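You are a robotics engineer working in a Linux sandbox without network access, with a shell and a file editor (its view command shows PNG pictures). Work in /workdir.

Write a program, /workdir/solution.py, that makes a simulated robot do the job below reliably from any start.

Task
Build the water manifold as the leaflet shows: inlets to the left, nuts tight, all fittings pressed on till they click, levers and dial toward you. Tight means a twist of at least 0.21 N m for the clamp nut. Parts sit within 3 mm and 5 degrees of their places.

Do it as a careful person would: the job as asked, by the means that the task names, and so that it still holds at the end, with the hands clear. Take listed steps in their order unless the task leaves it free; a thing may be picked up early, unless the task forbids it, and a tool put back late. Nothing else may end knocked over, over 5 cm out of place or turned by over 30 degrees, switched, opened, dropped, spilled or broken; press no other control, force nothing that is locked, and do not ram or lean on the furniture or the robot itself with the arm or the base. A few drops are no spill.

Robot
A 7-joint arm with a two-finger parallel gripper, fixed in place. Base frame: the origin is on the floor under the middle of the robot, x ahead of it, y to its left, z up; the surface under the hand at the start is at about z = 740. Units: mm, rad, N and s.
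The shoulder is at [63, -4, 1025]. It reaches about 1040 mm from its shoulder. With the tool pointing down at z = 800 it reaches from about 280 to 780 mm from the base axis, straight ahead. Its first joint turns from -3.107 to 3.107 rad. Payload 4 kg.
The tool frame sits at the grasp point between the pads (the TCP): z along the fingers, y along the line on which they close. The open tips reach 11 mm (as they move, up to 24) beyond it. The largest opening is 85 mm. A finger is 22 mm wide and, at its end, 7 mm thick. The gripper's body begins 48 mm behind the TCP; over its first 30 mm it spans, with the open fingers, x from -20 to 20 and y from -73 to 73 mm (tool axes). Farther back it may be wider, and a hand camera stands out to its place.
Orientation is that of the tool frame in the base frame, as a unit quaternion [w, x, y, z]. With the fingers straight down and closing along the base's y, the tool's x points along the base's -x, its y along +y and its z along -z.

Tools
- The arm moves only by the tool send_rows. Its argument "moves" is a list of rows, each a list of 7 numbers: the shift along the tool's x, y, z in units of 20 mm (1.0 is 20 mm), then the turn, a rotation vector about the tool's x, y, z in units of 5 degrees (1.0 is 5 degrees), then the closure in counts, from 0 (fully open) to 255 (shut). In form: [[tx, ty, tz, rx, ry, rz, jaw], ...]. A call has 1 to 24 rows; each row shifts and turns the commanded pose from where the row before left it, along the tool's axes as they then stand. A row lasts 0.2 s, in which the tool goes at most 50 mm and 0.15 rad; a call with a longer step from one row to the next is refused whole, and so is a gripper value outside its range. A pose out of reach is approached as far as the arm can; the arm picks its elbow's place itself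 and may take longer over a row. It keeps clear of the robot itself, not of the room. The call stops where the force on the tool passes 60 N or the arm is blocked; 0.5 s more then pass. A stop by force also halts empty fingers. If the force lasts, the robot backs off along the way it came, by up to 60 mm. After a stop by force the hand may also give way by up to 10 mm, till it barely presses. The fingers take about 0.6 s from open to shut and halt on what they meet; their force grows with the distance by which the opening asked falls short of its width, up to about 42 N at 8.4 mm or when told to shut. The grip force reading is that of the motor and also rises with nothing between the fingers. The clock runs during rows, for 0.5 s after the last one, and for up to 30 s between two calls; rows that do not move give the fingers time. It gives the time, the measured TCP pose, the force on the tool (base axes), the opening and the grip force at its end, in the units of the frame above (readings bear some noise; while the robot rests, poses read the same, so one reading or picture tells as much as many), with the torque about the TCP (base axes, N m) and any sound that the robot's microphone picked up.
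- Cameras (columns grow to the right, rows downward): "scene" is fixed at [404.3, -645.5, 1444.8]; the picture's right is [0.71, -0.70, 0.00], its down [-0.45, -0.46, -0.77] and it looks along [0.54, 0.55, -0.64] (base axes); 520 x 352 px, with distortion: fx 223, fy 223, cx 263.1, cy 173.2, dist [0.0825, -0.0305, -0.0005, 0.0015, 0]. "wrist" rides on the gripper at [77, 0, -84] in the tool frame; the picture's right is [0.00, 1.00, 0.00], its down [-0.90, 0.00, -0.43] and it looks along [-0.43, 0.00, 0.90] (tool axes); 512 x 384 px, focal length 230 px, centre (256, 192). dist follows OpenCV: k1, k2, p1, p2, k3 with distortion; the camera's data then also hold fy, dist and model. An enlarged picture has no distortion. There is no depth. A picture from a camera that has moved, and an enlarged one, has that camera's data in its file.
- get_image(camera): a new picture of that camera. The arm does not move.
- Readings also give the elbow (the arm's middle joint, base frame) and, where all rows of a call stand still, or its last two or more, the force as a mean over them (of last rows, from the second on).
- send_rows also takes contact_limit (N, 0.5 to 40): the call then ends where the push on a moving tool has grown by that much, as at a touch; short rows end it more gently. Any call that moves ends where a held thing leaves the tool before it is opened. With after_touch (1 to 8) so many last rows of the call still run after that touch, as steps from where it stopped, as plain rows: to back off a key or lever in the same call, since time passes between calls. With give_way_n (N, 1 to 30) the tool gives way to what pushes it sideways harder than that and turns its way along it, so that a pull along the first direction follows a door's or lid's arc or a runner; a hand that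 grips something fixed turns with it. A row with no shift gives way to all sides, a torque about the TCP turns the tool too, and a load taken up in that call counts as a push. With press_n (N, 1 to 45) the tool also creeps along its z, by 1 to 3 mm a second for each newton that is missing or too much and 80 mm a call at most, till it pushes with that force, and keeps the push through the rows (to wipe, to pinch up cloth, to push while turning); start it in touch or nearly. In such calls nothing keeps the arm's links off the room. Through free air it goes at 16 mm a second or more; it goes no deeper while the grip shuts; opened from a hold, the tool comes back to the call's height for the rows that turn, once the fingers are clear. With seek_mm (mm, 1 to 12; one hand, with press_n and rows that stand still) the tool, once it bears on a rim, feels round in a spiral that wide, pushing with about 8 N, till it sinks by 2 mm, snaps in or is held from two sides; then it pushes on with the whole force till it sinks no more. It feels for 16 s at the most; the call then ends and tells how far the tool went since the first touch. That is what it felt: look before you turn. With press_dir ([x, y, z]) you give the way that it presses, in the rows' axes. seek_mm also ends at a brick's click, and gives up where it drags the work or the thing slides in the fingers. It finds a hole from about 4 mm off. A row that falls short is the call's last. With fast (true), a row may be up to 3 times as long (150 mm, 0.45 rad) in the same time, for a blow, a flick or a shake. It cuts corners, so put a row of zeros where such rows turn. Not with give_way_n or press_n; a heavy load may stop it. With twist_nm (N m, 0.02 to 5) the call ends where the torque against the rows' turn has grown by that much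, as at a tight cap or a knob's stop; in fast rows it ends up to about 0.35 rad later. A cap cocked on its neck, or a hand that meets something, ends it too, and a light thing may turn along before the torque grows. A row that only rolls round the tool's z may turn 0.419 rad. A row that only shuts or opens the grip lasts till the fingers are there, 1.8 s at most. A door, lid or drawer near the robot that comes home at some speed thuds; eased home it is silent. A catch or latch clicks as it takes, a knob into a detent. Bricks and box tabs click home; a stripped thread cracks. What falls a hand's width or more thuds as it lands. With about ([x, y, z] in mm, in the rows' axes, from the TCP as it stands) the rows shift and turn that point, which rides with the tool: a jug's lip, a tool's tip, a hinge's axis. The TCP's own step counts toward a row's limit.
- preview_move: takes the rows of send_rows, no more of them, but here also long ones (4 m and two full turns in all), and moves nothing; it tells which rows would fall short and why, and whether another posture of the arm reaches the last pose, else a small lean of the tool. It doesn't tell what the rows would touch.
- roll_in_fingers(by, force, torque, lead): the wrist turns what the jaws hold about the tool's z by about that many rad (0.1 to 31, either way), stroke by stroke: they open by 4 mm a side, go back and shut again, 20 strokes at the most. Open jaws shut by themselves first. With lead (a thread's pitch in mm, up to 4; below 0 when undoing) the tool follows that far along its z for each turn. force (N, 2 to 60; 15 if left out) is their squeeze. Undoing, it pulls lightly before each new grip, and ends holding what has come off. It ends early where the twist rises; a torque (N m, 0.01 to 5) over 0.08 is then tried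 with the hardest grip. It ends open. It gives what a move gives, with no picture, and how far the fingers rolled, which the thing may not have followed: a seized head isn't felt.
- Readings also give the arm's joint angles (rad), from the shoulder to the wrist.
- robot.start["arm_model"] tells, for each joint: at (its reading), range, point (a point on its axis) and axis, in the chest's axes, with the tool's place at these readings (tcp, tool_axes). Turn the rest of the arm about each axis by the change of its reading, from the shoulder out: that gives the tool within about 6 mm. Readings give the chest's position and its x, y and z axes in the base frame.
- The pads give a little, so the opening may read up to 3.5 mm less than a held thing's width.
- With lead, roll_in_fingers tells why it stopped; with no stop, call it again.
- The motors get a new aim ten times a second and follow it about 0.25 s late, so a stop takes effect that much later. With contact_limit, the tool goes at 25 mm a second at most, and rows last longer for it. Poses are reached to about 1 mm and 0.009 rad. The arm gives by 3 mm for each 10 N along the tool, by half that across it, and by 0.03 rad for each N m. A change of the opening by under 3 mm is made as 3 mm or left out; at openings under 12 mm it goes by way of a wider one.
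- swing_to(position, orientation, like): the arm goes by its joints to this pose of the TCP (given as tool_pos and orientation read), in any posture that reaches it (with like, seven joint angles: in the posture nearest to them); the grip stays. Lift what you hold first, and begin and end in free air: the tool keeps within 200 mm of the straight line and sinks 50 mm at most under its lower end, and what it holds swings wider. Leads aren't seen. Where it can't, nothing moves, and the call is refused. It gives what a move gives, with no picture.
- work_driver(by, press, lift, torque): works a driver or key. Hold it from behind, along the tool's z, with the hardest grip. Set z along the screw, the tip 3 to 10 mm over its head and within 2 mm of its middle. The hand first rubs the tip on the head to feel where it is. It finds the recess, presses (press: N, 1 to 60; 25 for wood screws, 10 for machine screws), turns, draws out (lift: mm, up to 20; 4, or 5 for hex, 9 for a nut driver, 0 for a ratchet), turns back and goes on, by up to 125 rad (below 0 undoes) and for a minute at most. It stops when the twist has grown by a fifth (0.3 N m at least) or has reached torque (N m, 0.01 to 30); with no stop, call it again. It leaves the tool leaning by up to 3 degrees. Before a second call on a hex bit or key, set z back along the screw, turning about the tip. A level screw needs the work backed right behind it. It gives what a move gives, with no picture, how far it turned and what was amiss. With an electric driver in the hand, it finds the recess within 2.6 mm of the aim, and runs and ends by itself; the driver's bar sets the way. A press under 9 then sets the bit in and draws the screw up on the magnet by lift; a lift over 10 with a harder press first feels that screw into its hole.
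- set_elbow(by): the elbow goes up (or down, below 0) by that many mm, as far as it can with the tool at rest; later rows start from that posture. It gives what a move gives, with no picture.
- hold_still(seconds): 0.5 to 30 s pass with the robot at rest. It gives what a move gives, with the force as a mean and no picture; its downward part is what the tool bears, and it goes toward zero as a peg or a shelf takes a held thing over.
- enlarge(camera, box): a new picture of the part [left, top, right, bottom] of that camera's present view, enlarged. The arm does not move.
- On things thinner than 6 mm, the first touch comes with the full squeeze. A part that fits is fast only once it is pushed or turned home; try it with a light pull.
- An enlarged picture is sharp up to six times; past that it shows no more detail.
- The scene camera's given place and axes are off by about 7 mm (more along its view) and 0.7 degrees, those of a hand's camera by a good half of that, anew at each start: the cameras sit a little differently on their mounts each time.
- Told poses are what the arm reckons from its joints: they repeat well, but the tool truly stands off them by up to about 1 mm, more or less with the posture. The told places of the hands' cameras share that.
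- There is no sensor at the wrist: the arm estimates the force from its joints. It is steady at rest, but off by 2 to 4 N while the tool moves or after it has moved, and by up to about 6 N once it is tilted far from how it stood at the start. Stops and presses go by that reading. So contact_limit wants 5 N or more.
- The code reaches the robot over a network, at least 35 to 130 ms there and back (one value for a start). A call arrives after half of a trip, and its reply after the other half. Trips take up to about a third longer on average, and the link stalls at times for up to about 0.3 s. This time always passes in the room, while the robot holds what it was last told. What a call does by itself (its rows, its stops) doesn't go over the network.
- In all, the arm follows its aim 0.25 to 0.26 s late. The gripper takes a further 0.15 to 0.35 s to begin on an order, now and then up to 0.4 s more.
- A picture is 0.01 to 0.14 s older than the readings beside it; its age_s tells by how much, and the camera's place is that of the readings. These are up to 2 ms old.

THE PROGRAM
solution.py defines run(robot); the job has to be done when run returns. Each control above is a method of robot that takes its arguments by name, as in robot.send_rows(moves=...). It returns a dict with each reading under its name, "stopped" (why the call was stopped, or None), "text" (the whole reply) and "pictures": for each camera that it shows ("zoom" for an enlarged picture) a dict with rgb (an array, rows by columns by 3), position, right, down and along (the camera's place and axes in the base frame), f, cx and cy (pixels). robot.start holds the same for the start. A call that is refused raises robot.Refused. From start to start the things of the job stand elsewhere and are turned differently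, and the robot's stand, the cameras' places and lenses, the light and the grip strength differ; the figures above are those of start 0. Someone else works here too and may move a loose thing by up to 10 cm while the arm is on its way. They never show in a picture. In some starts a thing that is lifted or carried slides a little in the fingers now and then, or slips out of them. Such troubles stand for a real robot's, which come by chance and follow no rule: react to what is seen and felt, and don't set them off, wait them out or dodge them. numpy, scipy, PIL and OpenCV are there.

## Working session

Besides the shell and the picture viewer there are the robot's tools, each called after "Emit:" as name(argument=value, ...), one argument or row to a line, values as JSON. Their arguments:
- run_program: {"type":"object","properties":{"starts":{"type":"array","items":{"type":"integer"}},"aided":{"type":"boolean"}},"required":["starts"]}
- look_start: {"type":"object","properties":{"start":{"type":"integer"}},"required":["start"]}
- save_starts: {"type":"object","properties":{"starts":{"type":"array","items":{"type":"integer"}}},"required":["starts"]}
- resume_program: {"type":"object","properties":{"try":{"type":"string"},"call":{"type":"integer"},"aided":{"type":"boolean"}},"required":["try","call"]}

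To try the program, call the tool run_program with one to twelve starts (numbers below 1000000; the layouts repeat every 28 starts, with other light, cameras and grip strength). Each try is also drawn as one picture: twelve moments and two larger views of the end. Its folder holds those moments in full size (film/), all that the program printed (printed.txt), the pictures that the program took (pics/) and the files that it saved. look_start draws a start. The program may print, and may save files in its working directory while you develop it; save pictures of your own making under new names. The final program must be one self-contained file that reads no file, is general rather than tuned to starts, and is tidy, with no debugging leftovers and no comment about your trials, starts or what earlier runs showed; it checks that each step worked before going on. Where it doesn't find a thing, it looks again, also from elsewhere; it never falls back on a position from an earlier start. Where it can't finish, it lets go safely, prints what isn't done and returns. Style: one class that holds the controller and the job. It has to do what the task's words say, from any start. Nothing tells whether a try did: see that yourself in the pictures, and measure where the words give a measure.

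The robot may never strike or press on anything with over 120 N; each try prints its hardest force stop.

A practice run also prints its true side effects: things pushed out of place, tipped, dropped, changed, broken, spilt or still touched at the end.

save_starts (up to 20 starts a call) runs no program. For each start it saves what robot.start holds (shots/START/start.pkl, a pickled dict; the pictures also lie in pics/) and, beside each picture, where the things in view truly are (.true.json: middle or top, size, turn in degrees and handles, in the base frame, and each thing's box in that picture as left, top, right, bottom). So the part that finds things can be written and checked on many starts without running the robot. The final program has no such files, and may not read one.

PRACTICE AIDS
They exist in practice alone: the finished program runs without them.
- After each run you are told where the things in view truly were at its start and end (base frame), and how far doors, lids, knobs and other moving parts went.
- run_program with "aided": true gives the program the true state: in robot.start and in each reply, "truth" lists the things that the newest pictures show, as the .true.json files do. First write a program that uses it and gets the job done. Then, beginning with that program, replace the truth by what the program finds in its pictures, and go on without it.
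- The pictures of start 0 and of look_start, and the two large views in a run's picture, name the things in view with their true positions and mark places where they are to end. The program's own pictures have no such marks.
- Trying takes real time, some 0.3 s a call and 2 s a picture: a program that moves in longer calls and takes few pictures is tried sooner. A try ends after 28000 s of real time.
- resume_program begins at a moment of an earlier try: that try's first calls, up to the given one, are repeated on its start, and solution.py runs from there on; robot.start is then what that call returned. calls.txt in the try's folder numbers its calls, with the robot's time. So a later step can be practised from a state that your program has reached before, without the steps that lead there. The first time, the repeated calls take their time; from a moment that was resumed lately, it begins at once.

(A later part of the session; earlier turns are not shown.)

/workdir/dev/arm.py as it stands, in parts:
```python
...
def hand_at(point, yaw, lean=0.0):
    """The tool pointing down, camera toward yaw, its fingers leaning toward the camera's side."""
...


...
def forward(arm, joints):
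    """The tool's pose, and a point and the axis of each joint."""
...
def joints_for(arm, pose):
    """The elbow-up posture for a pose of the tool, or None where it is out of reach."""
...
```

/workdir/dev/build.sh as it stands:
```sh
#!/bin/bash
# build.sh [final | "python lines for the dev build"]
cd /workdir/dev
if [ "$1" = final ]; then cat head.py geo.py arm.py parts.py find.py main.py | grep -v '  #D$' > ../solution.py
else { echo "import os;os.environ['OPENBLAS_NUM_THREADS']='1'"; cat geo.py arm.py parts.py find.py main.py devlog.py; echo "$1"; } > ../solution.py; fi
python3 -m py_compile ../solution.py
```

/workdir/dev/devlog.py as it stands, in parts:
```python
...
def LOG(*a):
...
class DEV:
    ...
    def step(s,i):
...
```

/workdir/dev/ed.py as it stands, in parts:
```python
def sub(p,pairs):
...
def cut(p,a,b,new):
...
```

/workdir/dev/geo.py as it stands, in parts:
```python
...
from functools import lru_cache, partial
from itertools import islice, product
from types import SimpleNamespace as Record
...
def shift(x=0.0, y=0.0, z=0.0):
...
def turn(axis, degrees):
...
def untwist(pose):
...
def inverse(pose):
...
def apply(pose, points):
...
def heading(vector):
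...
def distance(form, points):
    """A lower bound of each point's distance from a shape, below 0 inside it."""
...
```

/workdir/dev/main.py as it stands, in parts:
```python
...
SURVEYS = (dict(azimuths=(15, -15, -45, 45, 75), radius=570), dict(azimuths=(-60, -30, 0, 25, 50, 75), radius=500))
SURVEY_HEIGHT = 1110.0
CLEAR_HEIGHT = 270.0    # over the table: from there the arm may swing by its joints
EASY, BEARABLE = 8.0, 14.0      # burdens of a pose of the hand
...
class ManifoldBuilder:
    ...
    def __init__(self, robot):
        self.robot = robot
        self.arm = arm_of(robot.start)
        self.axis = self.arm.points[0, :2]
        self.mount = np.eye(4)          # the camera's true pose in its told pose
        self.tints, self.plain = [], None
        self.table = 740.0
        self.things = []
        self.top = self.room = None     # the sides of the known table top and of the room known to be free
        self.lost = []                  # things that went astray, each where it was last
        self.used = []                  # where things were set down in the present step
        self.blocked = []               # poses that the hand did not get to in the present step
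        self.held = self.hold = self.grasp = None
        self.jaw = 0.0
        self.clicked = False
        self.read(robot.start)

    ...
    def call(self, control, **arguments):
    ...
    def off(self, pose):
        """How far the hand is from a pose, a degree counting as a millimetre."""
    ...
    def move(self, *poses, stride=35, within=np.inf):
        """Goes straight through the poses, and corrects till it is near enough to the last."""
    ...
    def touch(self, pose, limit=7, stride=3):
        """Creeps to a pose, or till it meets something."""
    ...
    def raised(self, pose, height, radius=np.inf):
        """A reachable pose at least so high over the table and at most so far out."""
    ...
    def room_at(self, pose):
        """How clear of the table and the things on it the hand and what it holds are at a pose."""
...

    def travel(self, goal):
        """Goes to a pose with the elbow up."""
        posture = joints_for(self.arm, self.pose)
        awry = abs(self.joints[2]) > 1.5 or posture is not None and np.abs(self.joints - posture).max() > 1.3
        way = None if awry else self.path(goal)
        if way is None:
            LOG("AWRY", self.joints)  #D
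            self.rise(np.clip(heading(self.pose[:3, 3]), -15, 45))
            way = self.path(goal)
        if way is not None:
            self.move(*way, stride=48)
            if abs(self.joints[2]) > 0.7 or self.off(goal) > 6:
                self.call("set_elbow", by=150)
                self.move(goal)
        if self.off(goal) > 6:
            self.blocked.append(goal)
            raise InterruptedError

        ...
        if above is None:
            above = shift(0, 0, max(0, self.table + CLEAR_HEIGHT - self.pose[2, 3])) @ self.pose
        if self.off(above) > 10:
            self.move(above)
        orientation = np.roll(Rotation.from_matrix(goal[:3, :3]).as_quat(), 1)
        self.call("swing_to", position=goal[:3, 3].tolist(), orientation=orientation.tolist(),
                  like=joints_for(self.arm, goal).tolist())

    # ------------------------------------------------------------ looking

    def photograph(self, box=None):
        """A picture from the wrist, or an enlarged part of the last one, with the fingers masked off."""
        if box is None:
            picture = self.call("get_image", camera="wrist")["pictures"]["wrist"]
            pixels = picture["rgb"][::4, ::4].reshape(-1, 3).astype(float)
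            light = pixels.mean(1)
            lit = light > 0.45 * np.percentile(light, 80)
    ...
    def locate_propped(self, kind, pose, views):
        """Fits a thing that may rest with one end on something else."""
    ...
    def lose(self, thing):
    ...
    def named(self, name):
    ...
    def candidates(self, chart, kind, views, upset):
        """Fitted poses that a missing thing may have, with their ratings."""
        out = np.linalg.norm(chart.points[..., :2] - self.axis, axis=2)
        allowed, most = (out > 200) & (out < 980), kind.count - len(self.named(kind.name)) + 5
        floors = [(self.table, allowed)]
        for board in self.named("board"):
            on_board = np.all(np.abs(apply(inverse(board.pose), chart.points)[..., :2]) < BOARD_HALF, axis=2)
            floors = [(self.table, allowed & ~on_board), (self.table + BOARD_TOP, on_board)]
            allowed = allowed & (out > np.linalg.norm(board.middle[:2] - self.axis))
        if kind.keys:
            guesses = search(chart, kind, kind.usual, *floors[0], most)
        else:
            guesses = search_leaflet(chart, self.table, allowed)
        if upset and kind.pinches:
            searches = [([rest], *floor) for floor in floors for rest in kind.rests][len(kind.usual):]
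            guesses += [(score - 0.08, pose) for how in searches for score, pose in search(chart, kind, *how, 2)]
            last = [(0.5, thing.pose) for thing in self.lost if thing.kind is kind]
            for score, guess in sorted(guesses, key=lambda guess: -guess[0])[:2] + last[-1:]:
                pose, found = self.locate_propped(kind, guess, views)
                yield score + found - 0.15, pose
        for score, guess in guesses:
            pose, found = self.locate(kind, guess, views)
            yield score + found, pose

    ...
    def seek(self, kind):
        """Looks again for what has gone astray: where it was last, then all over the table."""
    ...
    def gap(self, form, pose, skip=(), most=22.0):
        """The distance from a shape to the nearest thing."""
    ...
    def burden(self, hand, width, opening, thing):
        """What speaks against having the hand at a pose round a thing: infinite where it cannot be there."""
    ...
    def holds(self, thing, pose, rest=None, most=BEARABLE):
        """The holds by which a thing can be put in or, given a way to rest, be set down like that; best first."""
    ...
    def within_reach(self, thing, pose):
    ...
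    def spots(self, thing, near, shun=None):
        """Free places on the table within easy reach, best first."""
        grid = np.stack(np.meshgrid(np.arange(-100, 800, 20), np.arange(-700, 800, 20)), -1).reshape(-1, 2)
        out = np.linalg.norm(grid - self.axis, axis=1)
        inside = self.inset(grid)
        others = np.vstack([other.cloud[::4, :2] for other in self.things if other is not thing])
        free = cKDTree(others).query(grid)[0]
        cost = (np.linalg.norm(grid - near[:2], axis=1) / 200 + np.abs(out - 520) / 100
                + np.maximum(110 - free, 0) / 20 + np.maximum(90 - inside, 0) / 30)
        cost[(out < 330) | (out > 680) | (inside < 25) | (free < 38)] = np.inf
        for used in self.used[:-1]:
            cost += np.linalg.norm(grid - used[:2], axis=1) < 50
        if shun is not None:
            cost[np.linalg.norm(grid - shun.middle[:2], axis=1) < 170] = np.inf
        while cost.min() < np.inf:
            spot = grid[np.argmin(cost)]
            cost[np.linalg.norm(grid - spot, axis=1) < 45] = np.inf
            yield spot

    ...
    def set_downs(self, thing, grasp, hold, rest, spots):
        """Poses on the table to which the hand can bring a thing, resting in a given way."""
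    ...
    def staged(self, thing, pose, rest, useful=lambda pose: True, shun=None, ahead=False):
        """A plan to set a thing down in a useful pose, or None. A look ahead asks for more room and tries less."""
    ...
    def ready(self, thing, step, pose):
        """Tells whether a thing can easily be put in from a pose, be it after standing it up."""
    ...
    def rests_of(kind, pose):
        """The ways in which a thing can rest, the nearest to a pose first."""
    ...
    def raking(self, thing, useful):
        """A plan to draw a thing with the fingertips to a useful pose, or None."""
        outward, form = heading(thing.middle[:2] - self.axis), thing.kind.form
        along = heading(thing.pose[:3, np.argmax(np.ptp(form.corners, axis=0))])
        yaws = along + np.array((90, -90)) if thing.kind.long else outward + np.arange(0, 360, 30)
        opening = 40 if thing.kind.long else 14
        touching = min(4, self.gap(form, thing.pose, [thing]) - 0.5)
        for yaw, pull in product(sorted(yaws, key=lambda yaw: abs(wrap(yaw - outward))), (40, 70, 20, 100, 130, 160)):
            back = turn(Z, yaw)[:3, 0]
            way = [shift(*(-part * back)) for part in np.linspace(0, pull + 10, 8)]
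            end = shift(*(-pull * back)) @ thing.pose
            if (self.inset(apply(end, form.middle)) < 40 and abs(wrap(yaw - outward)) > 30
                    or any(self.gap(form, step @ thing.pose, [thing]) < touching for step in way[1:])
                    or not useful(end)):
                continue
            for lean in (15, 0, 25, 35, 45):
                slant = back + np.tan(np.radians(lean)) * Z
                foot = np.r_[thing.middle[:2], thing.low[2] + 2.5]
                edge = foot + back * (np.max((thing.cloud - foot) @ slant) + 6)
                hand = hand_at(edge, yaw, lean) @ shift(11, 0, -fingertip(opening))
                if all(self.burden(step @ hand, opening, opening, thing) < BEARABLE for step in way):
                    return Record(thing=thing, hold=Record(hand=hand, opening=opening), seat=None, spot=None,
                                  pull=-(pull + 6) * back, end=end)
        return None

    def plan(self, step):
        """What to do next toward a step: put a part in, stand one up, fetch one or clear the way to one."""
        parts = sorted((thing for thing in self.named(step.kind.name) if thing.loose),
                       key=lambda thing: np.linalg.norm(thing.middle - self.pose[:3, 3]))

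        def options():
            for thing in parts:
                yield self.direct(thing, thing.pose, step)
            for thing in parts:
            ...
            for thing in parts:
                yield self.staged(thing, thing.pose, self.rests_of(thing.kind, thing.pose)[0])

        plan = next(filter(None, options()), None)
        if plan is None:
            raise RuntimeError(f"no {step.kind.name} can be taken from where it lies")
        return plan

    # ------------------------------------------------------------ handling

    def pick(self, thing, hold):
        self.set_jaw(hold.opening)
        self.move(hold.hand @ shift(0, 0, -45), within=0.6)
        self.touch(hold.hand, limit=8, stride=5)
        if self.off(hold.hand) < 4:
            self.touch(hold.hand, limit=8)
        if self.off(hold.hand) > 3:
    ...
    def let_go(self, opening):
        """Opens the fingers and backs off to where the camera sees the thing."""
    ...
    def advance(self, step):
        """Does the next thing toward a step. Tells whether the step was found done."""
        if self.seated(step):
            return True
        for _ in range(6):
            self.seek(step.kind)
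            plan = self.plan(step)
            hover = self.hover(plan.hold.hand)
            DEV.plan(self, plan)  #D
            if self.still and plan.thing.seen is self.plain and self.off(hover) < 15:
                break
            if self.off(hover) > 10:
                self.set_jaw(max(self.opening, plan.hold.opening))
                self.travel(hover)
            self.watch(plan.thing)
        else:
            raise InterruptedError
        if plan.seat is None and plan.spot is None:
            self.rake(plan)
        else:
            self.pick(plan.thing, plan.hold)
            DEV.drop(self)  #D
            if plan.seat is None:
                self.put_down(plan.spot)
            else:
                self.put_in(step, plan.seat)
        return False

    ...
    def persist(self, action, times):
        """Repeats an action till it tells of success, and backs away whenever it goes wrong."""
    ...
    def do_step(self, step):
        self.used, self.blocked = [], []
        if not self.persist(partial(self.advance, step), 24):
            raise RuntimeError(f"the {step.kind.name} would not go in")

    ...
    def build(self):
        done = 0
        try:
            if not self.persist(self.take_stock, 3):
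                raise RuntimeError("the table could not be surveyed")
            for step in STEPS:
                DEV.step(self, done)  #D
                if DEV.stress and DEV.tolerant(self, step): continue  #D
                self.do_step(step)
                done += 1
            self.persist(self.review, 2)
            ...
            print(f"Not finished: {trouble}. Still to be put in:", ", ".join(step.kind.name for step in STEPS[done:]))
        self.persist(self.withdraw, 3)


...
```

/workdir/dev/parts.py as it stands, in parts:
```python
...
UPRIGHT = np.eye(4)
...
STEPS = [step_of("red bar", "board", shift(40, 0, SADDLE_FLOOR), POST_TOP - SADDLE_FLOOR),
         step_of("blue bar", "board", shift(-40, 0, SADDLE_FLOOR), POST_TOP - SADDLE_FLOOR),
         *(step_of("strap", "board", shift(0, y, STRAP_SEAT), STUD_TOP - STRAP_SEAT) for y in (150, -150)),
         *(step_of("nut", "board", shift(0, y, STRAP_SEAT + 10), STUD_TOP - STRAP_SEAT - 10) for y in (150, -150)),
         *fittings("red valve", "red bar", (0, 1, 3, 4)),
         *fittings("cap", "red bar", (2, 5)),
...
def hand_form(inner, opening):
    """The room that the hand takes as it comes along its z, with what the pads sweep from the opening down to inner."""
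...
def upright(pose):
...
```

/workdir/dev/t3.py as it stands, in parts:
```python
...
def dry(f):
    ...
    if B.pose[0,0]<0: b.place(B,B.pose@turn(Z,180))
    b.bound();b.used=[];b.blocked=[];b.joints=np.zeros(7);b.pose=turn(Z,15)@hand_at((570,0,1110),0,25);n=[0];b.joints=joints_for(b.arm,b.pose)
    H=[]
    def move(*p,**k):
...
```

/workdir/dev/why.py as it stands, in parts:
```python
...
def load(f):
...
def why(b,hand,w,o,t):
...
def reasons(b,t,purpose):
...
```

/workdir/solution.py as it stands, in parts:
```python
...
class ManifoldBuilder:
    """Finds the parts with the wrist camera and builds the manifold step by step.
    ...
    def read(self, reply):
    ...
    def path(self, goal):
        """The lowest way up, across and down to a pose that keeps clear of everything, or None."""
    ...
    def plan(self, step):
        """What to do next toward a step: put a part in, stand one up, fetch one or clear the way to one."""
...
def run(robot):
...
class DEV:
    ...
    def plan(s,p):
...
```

```bash
cd /workdir; grep -c AWRY runs/029_*/log.txt | tr '\n' ' '; echo; cat runs/029_start55/log.txt | cut -c1-200 | sed -n 5,50p; cat dev/replay.py; cat /tmp/c5.py
```

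```text
runs/029_start48/log.txt:0 runs/029_start49/log.txt:0 runs/029_start50/log.txt:25 runs/029_start51/log.txt:0 runs/029_start52/log.txt:0 runs/029_start53/log.txt:1 runs/029_start54/log.txt:0 runs/029_start55/log.txt:0 runs/029_start56/log.txt:0 runs/029_start57/log.txt:0 runs/029_start58/log.txt:0 runs/029_start59/log.txt:1 
#41 63s p20 calibrate -0.44 [-1.4 -1.3 4.3 -0.3 -0.3 -0.7 -2.7 2.7 1.0] 0.63 9
#41 63s p20 find red valve ((1.34 90) (1.31 89) (1.26 89) (1.25 90) (0.77 89) (0.71 90))
#41 63s p20 find blue valve ((1.41 90) (1.35 90) (1.26 90) (1.18 90) (1.15 89) (0.67 90) (0.64 90))
#41 63s p20 find gauge ((1.41 94) (0.87 94) (0.84 94))
#41 63s p20 find nut ((1.66 0) (1.45 0) (0.85 0) (0.74 0))
#41 63s p20 find cap ((1.45 0) (1.39 0) (0.88 0) (0.88 0))
#41 63s p20 find strap ((1.46 0) (1.36 0) (1.17 0) (1.03 0))
#41 63s p20 == step 0 red bar cpu 8.88
#41 63s p20 plan red bar [617.4 20.0 762.1] mount yaw -88 lean 0 w 32 q [0.5 -0.3 0.8 -1.3]
#44 70s p21 plan red bar [617.1 23.2 762.1] mount yaw -89 lean 0 w 32 q [0.5 -0.3 1.1 -1.3]
#48 77s p21 pick red bar 26.00 [0.2 0.1 -0.7 -0.0 0.2 -0.0]
#52 82s p22 grasp red bar [0.0 2.2 0.5 0.0 -0.0 -0.2] 0.71
#52 82s p22 aim red bar [499.1 0.9 763.4] [-0.2 0.1 -0.0] 0.66
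#60 93s p22 enter red bar (0 0) 21.87 21.70 [-1.0 -0.5] [-0.8 -0.4 0.8]
#64 96s p23 inspect red bar [0.0 -0.1 -1.6 -0.1 0.1 -0.2] 0.55
#64 96s p23 == step 1 blue bar cpu 9.97
#64 96s p23 plan blue bar [568.2 0.7 762.1] mount yaw -89 lean 0 w 40 q [0.5 -0.3 1.0 -1.3]
#67 99s p24 plan blue bar [566.8 3.7 762.1] mount yaw -89 lean 0 w 32 q [0.5 -0.3 1.0 -1.3]
#75 109s p24 pick blue bar 26.00 [0.4 -0.3 -0.7 0.1 -0.4 -0.2]
#77 113s p24   > send_rows stopped in row 10: the held thing left the tool; the commanded pose is now the measured one () [1.1 0.6 -0.2]
#77 113s p24 DROP blue bar [438.4 -0.1 876.0]
#77 113s p24 TROUBLE InterruptedError() ((move 809) (send 799) (<genexpr> 799) (call 782))
#83 121s p27 find blue bar ((1.28 90) (1.17 93) (0.96 85))
#83 121s p27 plan blue bar [570.6 16.6 755.3] (to [622.5 7.0 755.6] lying) yaw -3 lean 0 w 30 q [0.4 0.1 1.0 -0.2]
#85 130s p28 plan blue bar [571.5 15.7 755.4] (to [622.5 7.0 755.6] lying) yaw -3 lean 0 w 30 q [0.4 -0.3 1.0 0.1]
#90 141s p28 pick blue bar 14.70 [0.4 0.2 -1.0 -0.0 -0.1 0.3]
#93 145s p29 grasp blue bar [-1.0 -0.1 -0.2 0.0 -8.0 -0.2] 0.71
#96 149s p29 down [0.3 0.1 0.2] [0.4 -0.1 -0.9] [0.7 1.5 -0.2]
#99 153s p29 plan blue bar [600.0 20.0 755.6] (to [622.5 7.0 755.6] lying) yaw 0 lean 0 w 30 q [0.5 -0.4 0.8 0.3]
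#101 158s p30 LOST blue bar [600.0 20.0 755.6] 0.38 True
#101 158s p30 find blue bar ((1.08 80) (1.07 80) (0.93 90))
#101 158s p30 plan blue bar [599.2 19.4 754.3] (to [622.5 7.0 755.6] lying) yaw 0 lean 0 w 30 q [0.5 -0.4 1.0 0.3]
#108 173s p30 pick blue bar 14.70 [0.4 -0.4 -0.1 0.2 0.0 -0.2]
#111 177s p31 grasp blue bar [1.7 -0.4 4.7 0.0 4.5 0.4] 0.77
#114 181s p31 down [0.2 -0.0 0.0] [0.3 -0.1 -0.7] [0.5 -1.1 2.3]
#117 185s p31 TROUBLE RuntimeError('no blue bar can be taken from where it lies') ((do_step 1678) (persist 1669) (advance 1634) (plan 1384))
#118 194s p31 end
# replay.py RUNDIR : re-runs the solution of that run on its recorded replies and dumps fit inputs to RUNDIR/cases.pkl
import pickle,sys,os,copy
run_dir=os.path.abspath(sys.argv[1]);src=sys.argv[2] if len(sys.argv)>2 else run_dir+'/solution.py'
exec(open(src).read());os.makedirs('/tmp/rp',exist_ok=True);os.chdir('/tmp/rp');os.system('rm -rf /tmp/rp/*');DEV.draw=False
h=open(run_dir+'/rec.pkl','rb')
class Fake:
    class Refused(Exception): pass
    start=pickle.load(h)
    def __getattr__(s,name):
        def f(**a):
            c,args,r=pickle.load(h);assert c==name,(c,name,DEV.n)
            for p in r['pictures'].values(): p['rgb']=cv2.imdecode(p['rgb'],1)
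            return r
        return f
DEV.stop_at=int(os.environ.get("STOP",99))
out=open(run_dir+'/cases.pkl','wb')
def snap(s,tag,**k):
    st={a:v for a,v in s.__dict__.items() if a not in('robot','plain')}
    def slim(v): return Record(**{**v.__dict__,'tones':None,'rgb':cv2.imencode('.png',v.rgb)[1],'clear':cv2.imencode('.png',v.clear)[1]})
    ths=[Record(kind=t.kind.name,pose=t.pose,loose=t.loose) for t in s.things];st['things']=ths
    st['held']=None if s.held is None else ths[[t is s.held for t in s.things].index(True)]
    k['views']=[slim(v) for v in k['views']];pickle.dump((tag,DEV.n,st,k),out)
mg=ManifoldBuilder.measure_grasp
def m2(s,views): snap(s,'grasp',views=views,caller=sys._getframe(1).f_code.co_name);return mg(s,views)
ManifoldBuilder.measure_grasp=m2
try: run(Fake())
except (EOFError,AssertionError) as e: print('ended',repr(e))
exec(open('/workdir/dev/why.py').read())
np.set_printoptions(precision=1,suppress=True)
b=load('/workdir/runs/027_start11/state9.pkl')
for i in range(0):
    t0=time.time();p=b.plan(STEPS[9]);print(p.thing.kind.name,p.thing.middle,p.spot is not None,getattr(p,'pull',None),time.time()-t0)
    b.place(p.thing,p.spot if p.spot is not None else p.end)
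for name,k,rests in (('nut',4,[1]),('cap',10,[1,2]),('red bar',0,[1,2]),('gauge',17,[1,2])):
  for r in rests:
    for yaw in (0,70,200):
        b=load('/workdir/runs/027_start13/state%d.pkl'%k);T=[t for t in b.named(name) if t.loose];t=T[0];b.things=[x for x in b.things if not any(x is y for y in T[1:])]
        if 'bar' in name: t=b.named('blue bar')[0];k=1;yaw=yaw//100*90+4;b.things=[x for x in b.things if x.kind.name!='red bar']
        b.place(t,shift(*t.middle[:2],b.table)@turn(Z,yaw)@t.kind.rests[r]);o='';t0=time.time()
        try:
            for i in range(5):
                p=b.plan(STEPS[k])
                if p.seat is not None: o+='m';break
                o+='R' if p.spot is None else 'x' if p.thing is not t else 'u' if upright(p.spot) else 'l';b.place(p.thing,p.spot if p.spot is not None else p.end)
        except RuntimeError: o+='!'
        print(name,r,yaw,o,'%.0f'%(time.time()-t0))
        if 'bar' in name: k=0
```

```bash
cd /workdir; cat > dev/rp2.py <<'E'
# rp2.py RUNDIR : replays a run and dumps the state at each plan() call to /tmp/plans/<start>_<call>.pkl
import pickle,sys,os
run_dir=os.path.abspath(sys.argv[1])
exec(open(run_dir+'/solution.py').read());os.makedirs('/tmp/rp',exist_ok=True);os.makedirs('/tmp/plans',exist_ok=True);os.chdir('/tmp/rp');DEV.draw=False
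h=open(run_dir+'/rec.pkl','rb')
class Fake:
    class Refused(Exception): pass
    start=pickle.load(h)
    def __getattr__(s,name):
        def f(**a):
            c,args,r=pickle.load(h);assert c==name,(c,name,DEV.n)
            for p in r['pictures'].values(): p['rgb']=cv2.imdecode(p['rgb'],1)
            return r
        return f
pl=ManifoldBuilder.plan
def p2(s,step):
    pickle.dump({**{k:v for k,v in s.__dict__.items() if k not in('robot','plain')},'things':[Record(**{**t.__dict__,'seen':None}) for t in s.things]},open('/tmp/plans/%s_%d.pkl'%(run_dir.split('start')[-1],DEV.n),'wb'))
    return pl(s,step)
ManifoldBuilder.plan=p2
try: run(Fake())
except (EOFError,AssertionError) as e: print('ended',repr(e))
E
timeout 300 python3 dev/rp2.py runs/029_start55; timeout 300 python3 dev/rp2.py runs/029_start52; ls /tmp/plans; cat runs/029_start52/log.txt | cut -c1-200 | sed -n 24,70p; ls runs/029_start55 runs/029_start55/film
```

```text
Not finished: no blue bar can be taken from where it lies. Still to be put in: blue bar, strap, strap, nut, nut, red valve, red valve, red valve, red valve, cap, cap, blue valve, blue valve, blue valve, blue valve, blue valve, gauge
troubles 2 calls 118 t 194 cpu 50 wall 51
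Not finished: no strap can be taken from where it lies. Still to be put in: strap, nut, nut, red valve, red valve, red valve, red valve, cap, cap, blue valve, blue valve, blue valve, blue valve, blue valve, gauge
troubles 2 calls 223 t 308 cpu 17 wall 17
52_104.pkl
52_109.pkl
52_133.pkl
52_137.pkl
52_145.pkl
52_150.pkl
52_163.pkl
52_167.pkl
52_182.pkl
52_185.pkl
52_203.pkl
52_205.pkl
52_222.pkl
52_38.pkl
52_41.pkl
52_62.pkl
52_65.pkl
52_86.pkl
52_90.pkl
55_101.pkl
55_117.pkl
55_41.pkl
55_44.pkl
55_64.pkl
55_67.pkl
55_83.pkl
55_85.pkl
55_99.pkl
#76 111s p25 grasp blue bar [0.0 -0.9 0.2 -0.0 -0.0 -0.2] 0.81
#76 111s p25 aim blue bar [366.7 298.6 763.7] [-0.4 -0.1 0.0] 0.86
#82 120s p25 enter blue bar (0 0) 21.99 21.70 [-0.5 0.1] [3.1 -1.1 0.7]
#86 124s p26 inspect blue bar [0.1 0.4 0.2 -0.1 0.0 0.3] 0.58
#86 124s p26 == step 2 strap cpu 9.96
#86 124s p26 plan strap [297.2 724.5 744.9] (to [420.0 540.0 739.9] up) yaw -48 lean 25 w 37 q [0.3 -0.1 0.9 -1.4]
#90 130s p28 plan strap [296.9 726.5 744.9] (to [420.0 540.0 739.9] up) yaw -48 lean 25 w 37 q [0.1 -0.5 1.2 -1.7]
#94 136s p28 pick strap 22.10 [0.9 -0.2 -0.7 -0.1 0.1 -0.3]
#98 141s p30 grasp strap [-0.4 -0.2 0.8 -0.0 -0.4 0.0] 0.74
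#101 145s p30 down [-0.1 -0.2 0.0] [0.0 0.2 -0.3] [-0.3 0.0 2.1]
#104 149s p30 plan strap [420.0 540.0 744.9] mount yaw 119 lean 0 w 37 q [0.0 -0.5 1.0 -1.5]
#109 157s p32 plan strap [420.5 539.5 744.9] mount yaw 119 lean 0 w 37 q [-0.4 0.3 1.3 0.9]
#114 164s p32 pick strap 22.10 [-0.2 0.6 0.0 -0.1 0.2 -0.1]
#119 171s p34 grasp strap [-0.3 -1.4 0.9 -0.5 -0.5 0.1] 0.97
#119 171s p34 aim strap [290.3 433.1 789.7] [0.4 -0.3 -0.0] 0.82
#126 181s p34 enter strap (0 0) 25.70 25.20 [0.2 0.2] [-2.7 1.4 5.5]
#133 187s p36 inspect strap [0.1 -0.2 0.3 -0.0 -0.2 -0.1] 1.00
#133 187s p36 == step 3 strap cpu 11.33
#133 187s p36 plan strap [820.1 195.2 744.9] rake yaw -5 lean 25 w 40 q [-0.1 0.1 1.0 -0.4]
#137 193s p38 plan strap [822.0 196.2 744.9] rake yaw -5 lean 25 w 40 q [0.2 -0.0 0.8 -0.4]
#145 206s p38 plan strap [782.0 200.5 744.9] (to [700.0 220.0 739.9] up) yaw 84 lean 25 w 37 q [0.2 -0.0 0.7 -0.5]
#150 213s p40 plan strap [781.0 200.2 744.9] (to [700.0 220.0 739.9] up) yaw 84 lean 25 w 37 q [-0.4 -0.0 1.3 1.4]
#155 220s p40 pick strap 22.10 [-0.0 -0.4 -0.0 0.2 -0.2 -0.0]
#157 223s p40   > send_rows stopped in row 4: the held thing left the tool; the commanded pose is now the measured one () [-0.3 -1.1 0.7]
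#157 223s p40 DROP strap [769.4 191.6 831.5]
#157 223s p40 TROUBLE InterruptedError() ((move 809) (send 799) (<genexpr> 799) (call 782))
#163 230s p43 find strap ((1.30 13) (1.23 0) (0.74 0) (0.71 11))
#163 230s p43 plan blue valve [798.7 45.6 750.1] (to [682.2 79.5 752.4] lying) yaw -33 lean 14 w 73 q [-0.0 0.0 1.0 -0.1]
#167 235s p45 plan blue valve [800.4 46.5 750.1] (to [682.2 79.5 752.4] lying) yaw -33 lean 14 w 73 q [0.2 -0.0 1.1 -0.7]
#172 243s p45 pick blue valve 57.90 [-0.5 -0.6 0.3 -0.2 -0.1 0.3]
#176 247s p47 grasp blue valve [0.1 -0.4 0.7 -0.0 1.7 -0.2] 0.95
#179 251s p47 down [0.1 -0.2 0.1] [-0.9 0.1 -0.9] [-0.1 -1.2 0.6]
#182 255s p47 plan blue valve [660.0 60.0 750.4] (to [689.0 65.7 752.4] lying) yaw -59 lean 0 w 73 q [0.4 -0.0 1.0 -1.3]
#185 257s p49 plan blue valve [658.9 59.4 750.9] (to [631.0 54.3 752.4] lying) yaw -60 lean 0 w 73 q [0.3 -0.2 1.2 -1.0]
#192 267s p49 pick blue valve 57.60 [0.2 0.1 -0.3 0.4 -0.1 0.0]
#197 275s p51 grasp blue valve [1.1 -0.6 1.8 -0.3 -4.4 0.2] 0.93
#200 280s p51 down [-0.1 0.2 0.1] [0.2 0.2 -0.7] [1.6 -0.7 0.5]
#203 283s p51 plan blue valve [660.0 60.0 750.4] (to [629.0 85.7 752.4] lying) yaw 90 lean 0 w 73 q [-0.4 0.3 1.2 1.3]
#205 283s p53 plan blue valve [660.4 61.8 751.0] (to [572.0 89.5 752.4] lying) yaw 90 lean 0 w 73 q [-0.4 0.3 1.2 1.3]
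#212 293s p53 pick blue valve 57.90 [0.5 -0.2 0.0 -0.2 -0.0 0.2]
#216 297s p55 grasp blue valve [-0.5 -0.4 0.1 0.1 -5.0 -0.3] 0.91
#219 301s p55 down [0.0 -0.0 -0.1] [-0.1 -0.5 0.2] [-0.9 -0.7 2.2]
#222 305s p55 TROUBLE RuntimeError('no strap can be taken from where it lies') ((do_step 1678) (persist 1669) (advance 1634) (plan 1384))
#223 308s p55 end
runs/029_start55:
calls.txt
chart1.jpg
chart2.jpg
chart3.jpg
chart4.jpg
film
film.png
fits
log.txt
pics
printed.txt
rec.pkl
solution.py
state0.pkl
state1.pkl

runs/029_start55/film:
00_0s.png
01_16s.png
02_39s.png
03_52s.png
04_68s.png
05_81s.png
06_100s.png
07_111s.png
08_131s.png
09_148s.png
10_178s.png
11_195s.png
```

```bash
cd /workdir; cat > /tmp/b1.py <<'E'
exec(open('/workdir/dev/why.py').read())
np.set_printoptions(precision=2,suppress=True,linewidth=200)
b=load('/tmp/plans/55_83.pkl');t=b.named('blue bar')[0];print(t.pose,b.named('board')[0].pose[:3,3])
for f in ('55_83','55_99','55_117'):
    b=load('/tmp/plans/%s.pkl'%f);t=b.named('blue bar')[0];print(f,t.middle,t.pose[:3,2])
    H=list(b.holds(t,t.pose,UPRIGHT));print(len(H),[(round(h.cost,1),h.hand[:3,2],h.hand[:3,0]) for h in H[:4]])
    print(reasons(b,t,'stand'))
    S=list(islice(b.spots(t,t.middle),14));print(np.array(S).tolist())
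    for h in H[:2]:
        D=list(b.set_downs(t,inverse(h.hand)@t.pose,h,UPRIGHT,S));print(len(D),[bool(b.ready(t,STEPS[1],d)) for d in D[:5]])
E
timeout 300 python3 /tmp/b1.py
```

```text
[[ -0.     0.06  -1.   592.28]
 [  0.02   1.     0.06   2.21]
 [  1.    -0.02  -0.   755.66]
 [  0.     0.     0.     1.  ]] [459.36   0.75 739.56]
55_83 [570.61  16.62 755.32] [-1.    0.06 -0.  ]
0 []
{'ik': 24}
[[600, 20], [600, 80], [500, -260], [600, -40], [500, -360], [600, 140], [600, -100], [440, 280], [580, -160], [520, 240], [420, 340], [580, 200], [440, -360], [460, 220]]
55_99 [600.    20.   755.56] [-1.  0.  0.]
0 []
{'ik': 24}
[[600, 20], [600, 80], [600, -40], [500, -260], [600, 140], [500, -360], [600, -100], [580, -160], [440, 280], [520, 240], [420, 340], [580, 200], [440, -360], [460, 220]]
55_117 [600.    20.   755.56] [-1.  0.  0.]
0 []
{'ik': 24}
[[600, 20], [600, 80], [600, -40], [500, -260], [600, 140], [500, -360], [600, -100], [580, -160], [440, 280], [520, 240], [420, 340], [580, 200], [440, -360], [460, 220]]
```

View /workdir/runs/029_start55/chart4.jpg

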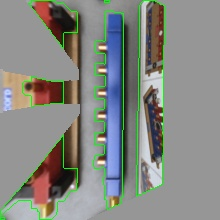

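```bash
cd /workdir; cat > /tmp/b2.py <<'E'
exec(open('/workdir/dev/why.py').read())
np.set_printoptions(precision=2,suppress=True,linewidth=200)
b=load('/tmp/plans/55_83.pkl');t=b.named('blue bar')[0]
rest=b.rests_of(t.kind,t.pose)[0]
H=list(islice(b.holds(t,t.pose,rest),4));print([(round(h.cost,1),h.hand[:3,2]) for h in H])
S=list(islice(b.spots(t,t.middle),14))
h=H[0]
for d in b.set_downs(t,inverse(h.hand)@t.pose,h,rest,S):
    HH=list(islice(b.holds(t,d,UPRIGHT),6));o=[]
    for hh in HH[:4]:
        S2=list(islice(b.spots(t,apply(d,t.kind.form.middle)),14))
        D=list(islice(b.set_downs(t,inverse(hh.hand)@d,hh,UPRIGHT,S2),3));o.append((round(hh.cost,1),len(D)))
    print(apply(d,t.kind.form.middle),round(heading(d[:3,2])),o)
im=np.full((900,700,3),255,'u1')
for x in b.things:
    for p in x.cloud[::3]: cv2.circle(im,(int((p[0]+100)*.6),int(450-p[1]*.6)),1,(0,0,0))
for s in S: cv2.circle(im,(int((s[0]+100)*.6),int(450-s[1]*.6)),4,(0,0,255),-1)
cv2.imwrite('/tmp/a.png',im)
E
timeout 600 python3 /tmp/b2.py
```

```text
[(np.float64(7.4), array([-0., -0., -1.])), (np.float64(8.5), array([-0., -0., -1.])), (np.float64(8.7), array([-0., -0., -1.])), (np.float64(9.3), array([-0., -0., -1.]))]
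[600.    20.   755.56] 180 []
```

View /tmp/a.png

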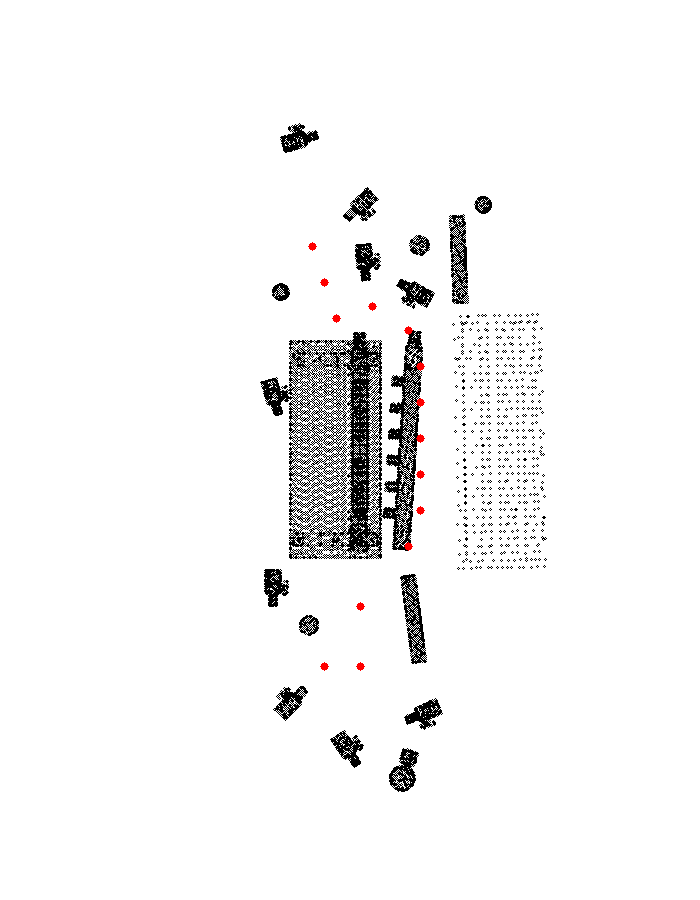

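```bash
cd /workdir; for s in 53 58 49 51; do echo == $s; grep -n "TROUBLE" runs/029_start$s/log.txt | cut -c1-160; done; n=$(grep -n "TROUBLE.*advance 16[0-9]*))$" runs/029_start53/log.txt | head -1 | cut -d: -f1); sed -n "$((n-14)),$((n+4))p" runs/029_start53/log.txt | cut -c1-190;  n=$(grep -n "TROUBLE.*advance 16[0-9]*))$" runs/029_start58/log.txt | head -1 | cut -d: -f1); sed -n "$((n-14)),$((n+4))p" runs/029_start58/log.txt | cut -c1-190
```

```text
== 53
286:#1043 1821s p215 TROUBLE InterruptedError() ((persist 1669) (advance 1644))
293:#1062 1839s p227 TROUBLE InterruptedError() ((persist 1669) (advance 1644))
== 58
79:#245 713s p58 TROUBLE InterruptedError() ((move 809) (send 799) (<genexpr> 799) (call 782))
178:#641 1274s p133 TROUBLE InterruptedError() ((persist 1669) (advance 1644))
== 49
173:#642 1252s p124 TROUBLE InterruptedError() ((persist 1669) (advance 1651) (put_down 1428))
== 51
208:#740 1351s p148 TROUBLE InterruptedError() ((persist 1669) (advance 1651) (put_down 1428))
#997 1768s p197 press 26 3 -1.11 [-0.3 2.4 12.1] True
#1004 1775s p199 inspect blue valve [-0.1 0.2 2.3 0.1 -0.1 -0.6] 0.94
#1004 1775s p199 == step 17 gauge cpu 46.20
#1004 1775s p199 plan gauge [721.1 175.6 751.2] (to [563.3 71.1 753.7] lying) yaw 22 lean 0 w 55 q [-0.5 0.2 1.1 1.6]
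#1008 1782s p201 plan gauge [723.7 176.5 751.0] (to [551.1 83.3 753.7] lying) yaw 21 lean 0 w 55 q [0.0 -0.0 1.5 0.2]
#1014 1791s p201 pick gauge 39.90 [0.3 -0.2 0.0 -0.0 -0.4 0.2]
#1018 1796s p203 grasp gauge [-0.3 -0.2 0.3 0.0 0.4 -0.3] 0.89
#1021 1800s p203 down [-0.3 -0.0 0.1] [0.2 0.7 -0.5] [-1.2 -0.8 -1.1]
#1024 1804s p203 plan gauge [580.0 100.0 751.2] (to [640.0 80.0 739.9] up) yaw 59 lean 35 w 55 q [0.0 0.0 1.0 0.3]
#1028 1809s p205 plan gauge [579.4 99.4 751.1] (to [680.0 120.0 739.9] up) yaw 31 lean 35 w 40 q [0.1 0.3 1.9 0.6]
#1031 1811s p207 plan gauge [579.6 100.2 750.9] (to [640.0 80.0 739.9] up) yaw 60 lean 35 w 55 q [0.1 0.1 2.0 0.3]
#1034 1813s p209 plan gauge [579.3 99.2 750.8] (to [680.0 120.0 739.9] up) yaw 31 lean 35 w 40 q [0.1 0.3 1.9 0.7]
#1037 1816s p211 plan gauge [579.1 99.8 750.7] (to [640.0 80.0 739.9] up) yaw 60 lean 35 w 55 q [0.0 0.1 2.0 0.3]
#1040 1819s p213 plan gauge [579.4 99.0 750.6] (to [680.0 120.0 739.9] up) yaw 31 lean 35 w 40 q [0.1 0.3 1.9 0.7]
#1043 1821s p215 TROUBLE InterruptedError() ((persist 1669) (advance 1644))
#1044 1822s p215 plan gauge [579.2 99.7 750.5] (to [640.0 80.0 739.9] up) yaw 60 lean 35 w 55 q [0.2 0.0 2.0 0.3]
#1047 1825s p217 plan gauge [579.1 98.6 750.5] (to [680.0 120.0 739.9] up) yaw 30 lean 35 w 40 q [0.2 0.2 1.9 0.7]
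#1050 1827s p219 plan gauge [579.1 99.6 750.4] (to [640.0 80.0 739.9] up) yaw 60 lean 35 w 55 q [0.2 0.0 2.0 0.3]
#1053 1830s p221 plan gauge [579.2 98.7 750.3] (to [680.0 120.0 739.9] up) yaw 30 lean 35 w 40 q [0.2 0.2 1.9 0.7]
#593 1190s p117 pick cap 24.90 [0.1 -0.1 -0.1 0.1 0.1 0.2]
#599 1200s p119 grasp cap [0.1 0.4 0.5 0.2 0.1 0.0] 0.99
#599 1200s p119 aim cap [550.4 -10.7 792.5] [0.5 1.2 -0.0] 0.48
#605 1208s p119 enter cap (0 0) 15.20 16.00 [0.2 -0.0] [-1.9 0.9 5.8]
#608 1211s p119   > send_rows None (heard: snap) [-0.7 -0.5 20.4]
#608 1211s p119 press 24 3 -0.40 [-1.8 -0.9 18.8] True
#615 1217s p121 inspect cap [-0.3 -0.3 3.2 -0.0 0.1 -1.1] 0.94
#615 1217s p121 == step 12 blue valve cpu 24.27
#615 1217s p121 plan blue valve [491.7 -215.8 750.2] (to [505.2 -183.0 739.7] up) yaw 196 lean 35 w 28 q [0.4 -0.2 1.1 1.2]
#622 1229s p123 plan blue valve [378.2 -319.2 750.0] (to [683.0 -145.2 739.7] up) yaw 72 lean 35 w 28 q [0.5 -1.3 0.9 -0.6]
#626 1240s p125 plan blue valve [490.3 -215.1 750.0] (to [497.0 -174.8 739.7] up) yaw 197 lean 35 w 28 q [0.2 0.7 0.8 0.9]
#630 1250s p127 plan blue valve [378.1 -318.2 750.2] (to [683.0 -145.2 739.7] up) yaw 73 lean 35 w 28 q [0.5 -1.3 0.9 -0.6]
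#634 1261s p129 plan blue valve [491.2 -214.8 749.8] (to [563.0 -165.2 739.7] up) yaw 197 lean 25 w 28 q [0.2 0.8 0.8 0.9]
#638 1272s p131 plan blue valve [490.8 -215.0 749.6] (to [497.0 -174.8 739.7] up) yaw 198 lean 35 w 28 q [0.6 -1.1 0.8 -1.0]
#641 1274s p133 TROUBLE InterruptedError() ((persist 1669) (advance 1644))
#642 1276s p133 plan blue valve [378.3 -318.6 750.1] (to [683.0 -145.2 739.7] up) yaw 73 lean 35 w 28 q [0.6 -1.1 1.0 -0.8]
#646 1285s p135 plan blue valve [491.7 -214.8 749.5] (to [563.0 -165.2 739.7] up) yaw 197 lean 25 w 28 q [0.1 0.8 0.8 0.8]
#650 1296s p137 plan blue valve [491.0 -214.8 749.3] (to [563.0 -165.2 739.7] up) yaw 198 lean 25 w 28 q [0.5 -1.1 0.8 -1.0]
#656 1305s p137 pick blue valve 13.60 [-0.7 -0.2 0.3 0.2 0.0 0.2]
```

```bash
cd /workdir
cat > /tmp/p1.py <<'E'
import sys;sys.path.insert(0,'dev');from ed import *
cut('main.py','    def travel(self, goal):','    # ------------------------------------------------------------ looking','''    def contorted(self):
        """Tells whether the wrist has flipped over or the elbow has sunk to one side."""
        return self.joints[5] < -0.25 or abs(self.joints[2]) > 1.6

    def follow(self, way):
        """Goes along a way bit by bit. Tells whether it got to the end before the arm was contorted."""
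        for first in range(0, len(way), 12):
            if self.contorted():
                return False
            self.move(*way[first:first + 12], stride=48)
        return True

    def travel(self, goal):
        """Goes to a pose with the elbow up."""
        posture = joints_for(self.arm, self.pose)
        way = self.path(goal) if posture is None or np.abs(self.joints - posture).max() < 1.3 else None
        if way is None or not self.follow(way):
            LOG("AWRY", self.joints)  #D
            self.rise(np.clip(heading(self.pose[:3, 3]), -15, 45))
            way = self.path(goal)
            if way is not None and not self.follow(way):
                way = None
        if way is not None and (abs(self.joints[2]) > 0.7 or self.off(goal) > 6):
            self.call("set_elbow", by=150)
            self.move(goal)
        if self.off(goal) > 6:
            self.blocked.append(goal)
            raise InterruptedError

    def swing_to(self, joints):
        pose = forward(self.arm, joints)[0]
        orientation = np.roll(Rotation.from_matrix(pose[:3, :3]).as_quat(), 1)
        self.call("swing_to", position=pose[:3, 3].tolist(), orientation=orientation.tolist(), like=joints.tolist())

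    def rise(self, azimuth):
        """Goes up to the height of the survey and takes on the posture that the plans count on."""
        above = self.raised(self.pose, CLEAR_HEIGHT, SURVEYS[0]["radius"])
        if above is None:
            above = shift(0, 0, max(0, self.table + CLEAR_HEIGHT - self.pose[2, 3])) @ self.pose
        if self.off(above) > 10:
            self.move(above)
        goal = joints_for(self.arm, turn(Z, azimuth) @ hand_at((SURVEYS[0]["radius"], 0, SURVEY_HEIGHT + 10), 0, 25))
        parts = np.linspace(0, 1, 5 * int(np.abs(goal - self.joints)[:6].max() + 1) + 1)
        direct = self.joints + np.outer(parts, goal - self.joints)
        ways = (direct - lift * np.outer(np.sin(np.pi * parts), np.eye(7)[1]) for lift in (0, 0.3, 0.6))
        way = max(ways, key=lambda way: min(self.room_at(forward(self.arm, joints)[0]) for joints in way[1:]))
        for joints in way[5:-1:5]:
            with suppress(self.robot.Refused):
                self.swing_to(joints)
        self.swing_to(goal)

''')
sub('main.py',[('''                pose, found = self.locate_propped(kind, guess, views)
                yield score + found - 0.15, pose
''','''                pose, found = self.locate_propped(kind, guess, views)
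                if self.gap(kind.form, pose) < 4:
                    yield score + found - 0.15, pose
''')])
cut('main.py','    def plan(self, step):','    # ------------------------------------------------------------ handling','''    def plans_for(self, parts, step):
        """Plans, or None, that bring one of some parts nearer to its seat; the shortest ways first."""
        for thing in parts:
            yield self.direct(thing, thing.pose, step)
        for thing in parts:
            if not upright(thing.pose):
                yield self.staged(thing, thing.pose, UPRIGHT, partial(self.ready, thing, step))
        for thing in parts:
            for rest in self.rests_of(thing.kind, thing.pose)[:2]:
                yield self.staged(thing, thing.pose, rest, partial(self.ready, thing, step))
        for thing, rest in product(parts, step.kind.rests):
            if rest[2, 2] > thing.pose[2, 2] + 0.5:
                yield self.staged(thing, thing.pose, rest)
        for thing in parts:
            if not self.within_reach(thing, thing.pose):
                yield self.raking(thing, partial(self.within_reach, thing))
            elif thing.kind.long and upright(thing.pose):
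                yield self.raking(thing, partial(self.ready, thing, step))

    def clearings(self, thing, step):
        """Plans, or None, that take away the loose things that hinder work on a part; the worst first."""
        everything = self.things
        near = [other for other in everything if other.loose and other is not thing
                and np.linalg.norm(other.cloud - thing.middle, axis=1).min() < 150 + thing.kind.form.radius]
        self.things = [other for other in everything if not any(other is hindrance for hindrance in near)]
        plan = near and next(filter(None, self.plans_for([thing], step)), None)
        self.things = everything
        if plan:
            form = hand_form(plan.hold.opening, plan.hold.opening)
            for other in sorted(near, key=lambda other: distance(form, apply(inverse(plan.hold.hand), other.cloud)).min()):
                yield self.staged(other, other.pose, self.rests_of(other.kind, other.pose)[0], shun=thing)

    def plan(self, step):
        """What to do next toward a step: put a part in, stand one up, fetch one or clear the way to one."""
        parts = sorted((thing for thing in self.named(step.kind.name) if thing.loose),
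                       key=lambda thing: np.linalg.norm(thing.middle - self.pose[:3, 3]))
        shifts = (self.staged(thing, thing.pose, self.rests_of(thing.kind, thing.pose)[0]) for thing in parts)
        options = chain(self.plans_for(parts, step), *(self.clearings(thing, step) for thing in parts), shifts)
        plan = next(filter(None, options), None)
        if plan is not None:
            plan.pose = plan.thing.pose
            return plan
        self.doubts += 1
        if self.doubts > 2:
            raise RuntimeError(f"no {step.kind.name} can be taken from where it lies")
        for thing in parts:
            self.lose(thing)
        raise InterruptedError

    def kept(self, plan):
        """A plan, adjusted to where its thing has been seen since, or None if it no longer fits."""
        thing, hold = plan.thing, plan.hold
        middle, yaw = apply(plan.pose, thing.kind.form.middle), untwist(thing.pose @ inverse(plan.pose))[5]
        hand = shift(*thing.middle[:2]) @ turn(Z, yaw) @ shift(*-middle[:2]) @ hold.hand
        if (not any(thing is other for other in self.things) or np.linalg.norm(thing.middle - middle) > 5
                or self.burden(hand, hold.width, hold.opening, thing) > 2 * BEARABLE):
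            return None
        plan.pose, hold.hand = thing.pose, hand
        return plan

''')
sub('main.py',[('''        for _ in range(6):
            self.seek(step.kind)
            plan = self.plan(step)
''','''        plan = None
        for attempt in range(6):
            self.seek(step.kind)
            plan = attempt > 1 and self.kept(plan) or self.plan(step)
'''),
('Record(hand=hand, opening=opening)','Record(hand=hand, width=opening, opening=opening)'),
('self.used, self.blocked = [], []\n','self.used, self.blocked, self.doubts = [], [], 0\n'),
('''        self.held = self.hold''','''        self.doubts = 0                 # how often no plan was found in the present step
        self.held = self.hold'''),
('''        cost[np.linalg.norm(grid - shun.middle[:2], axis=1) < 170] = np.inf''','''        cost[np.linalg.norm(grid - shun.middle[:2], axis=1) < 170 + shun.kind.form.radius] = np.inf'''),
('''        self.persist(self.withdraw, 3)
''','''        if not self.persist(self.withdraw, 3) and self.held:
            with suppress(InterruptedError, self.robot.Refused):
                self.touch(shift(0, 0, self.table - self.pose[2, 3]) @ self.pose, stride=15)
                self.let_go(self.hold.opening)
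''')])
sub('geo.py',[('import islice, product','import chain, islice, product')])
E
python3 /tmp/p1.py; cat dev/ed.py; sed -i 's/b.used=\[\];b.blocked=\[\]/b.used=[];b.blocked=[];b.doubts=9/' dev/why.py dev/t3.py; dev/build.sh
cat > /tmp/b3.py <<'E'
exec(open('/workdir/dev/why.py').read())
np.set_printoptions(precision=2,suppress=True,linewidth=200)
b=load('/tmp/plans/52_163.pkl');t=[x for x in b.named('strap') if x.loose][0];print(t.pose,b.gap(t.kind.form,t.pose,[t]))
b=load('/workdir/runs/029_start50/state6.pkl')
for q in ([-0.45,1.97,-2.49,1.74,-1.63,-1.58,2.97],[.1,.6,-.95,2.39,-1.25,-.3,-.92],[ 0.09,0.64,0.15,0.93,2.37,-2.02,-0.78]):
    b.joints=np.array(q);b.pose=forward(b.arm,b.joints)[0];b.move=lambda *a,**k:0;b.robot=Record(Refused=KeyError)
    b.swing_to=lambda j:print('   ',j,forward(b.arm,j)[0][:3,3])
    print(b.pose[:3,3]);b.rise(15)
E
timeout 100 python3 /tmp/b3.py
```

```text
def sub(p,pairs):
    p='/workdir/dev/'+p;s=open(p).read()
    for a,b in pairs:
        assert s.count(a)==1,(p,s.count(a),a[:70])
        s=s.replace(a,b)
    open(p,'w').write(s)
def cut(p,a,b,new):
    p='/workdir/dev/'+p;s=open(p).read();i=s.index(a);j=s.index(b,i);open(p,'w').write(s[:i]+new+s[j:])
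[[  0.14  -0.96  -0.22 779.69]
 [  0.99   0.13   0.02 197.66]
 [  0.01  -0.23   0.97 747.1 ]
 [  0.     0.     0.     1.  ]] 22.0
[550.19 216.31 945.52]
    [-0.2   1.37 -1.66  1.67 -1.08 -0.72  1.97] [ 636.95  449.36 1003.21]
    [ 0.05  0.77 -0.83  1.6  -0.53  0.15  0.96] [ 570.46  495.   1014.76]
    [ 0.3   0.17  0.    1.53  0.02  1.01 -0.04] [ 550.38  147.6  1119.92]
[285.5  325.38 842.88]
    [ 0.2   0.38 -0.47  1.96 -0.62  0.35 -0.48] [435.79 377.53 964.98]
    [ 0.3   0.17  0.    1.53  0.02  1.01 -0.04] [ 550.38  147.6  1119.92]
[ 498.57  193.47 1145.54]
    [ 0.14  0.52  0.11  1.08  1.78 -1.26 -0.6 ] [ 662.07  332.15 1299.14]
    [ 0.19  0.4   0.07  1.23  1.19 -0.51 -0.41] [ 787.89  245.23 1425.9 ]
    [ 0.25  0.28  0.04  1.38  0.61  0.25 -0.23] [ 776.07  112.66 1307.95]
    [ 0.3   0.17  0.    1.53  0.02  1.01 -0.04] [ 550.38  147.6  1119.92]
```

```bash
cd /workdir; sed -n 84,96p runs/029_start55/calls.txt | cut -c1-200; ls runs/029_start55/pics | tail -12; timeout 60 python3 dev/mont.py 3 1 $(ls runs/029_start55/pics/*.png | tail -4 | head -3)
```

```text
84 130.9 s send_rows
85 130.9 s get_image
86 136.1 s send_rows
87 137.3 s send_rows
88 139.8 s send_rows
89 140.8 s send_rows
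90 141.9 s send_rows
91 143.3 s send_rows
92 145.5 s send_rows
93 145.5 s get_image
94 146.8 s send_rows
95 148.4 s send_rows
96 149.9 s send_rows
099_zoom.json
099_zoom.png
100_zoom.json
100_zoom.png
103_wrist.json
103_wrist.png
112_wrist.json
112_wrist.png
122_wrist.json
122_wrist.png
134_wrist.json
134_wrist.png
```

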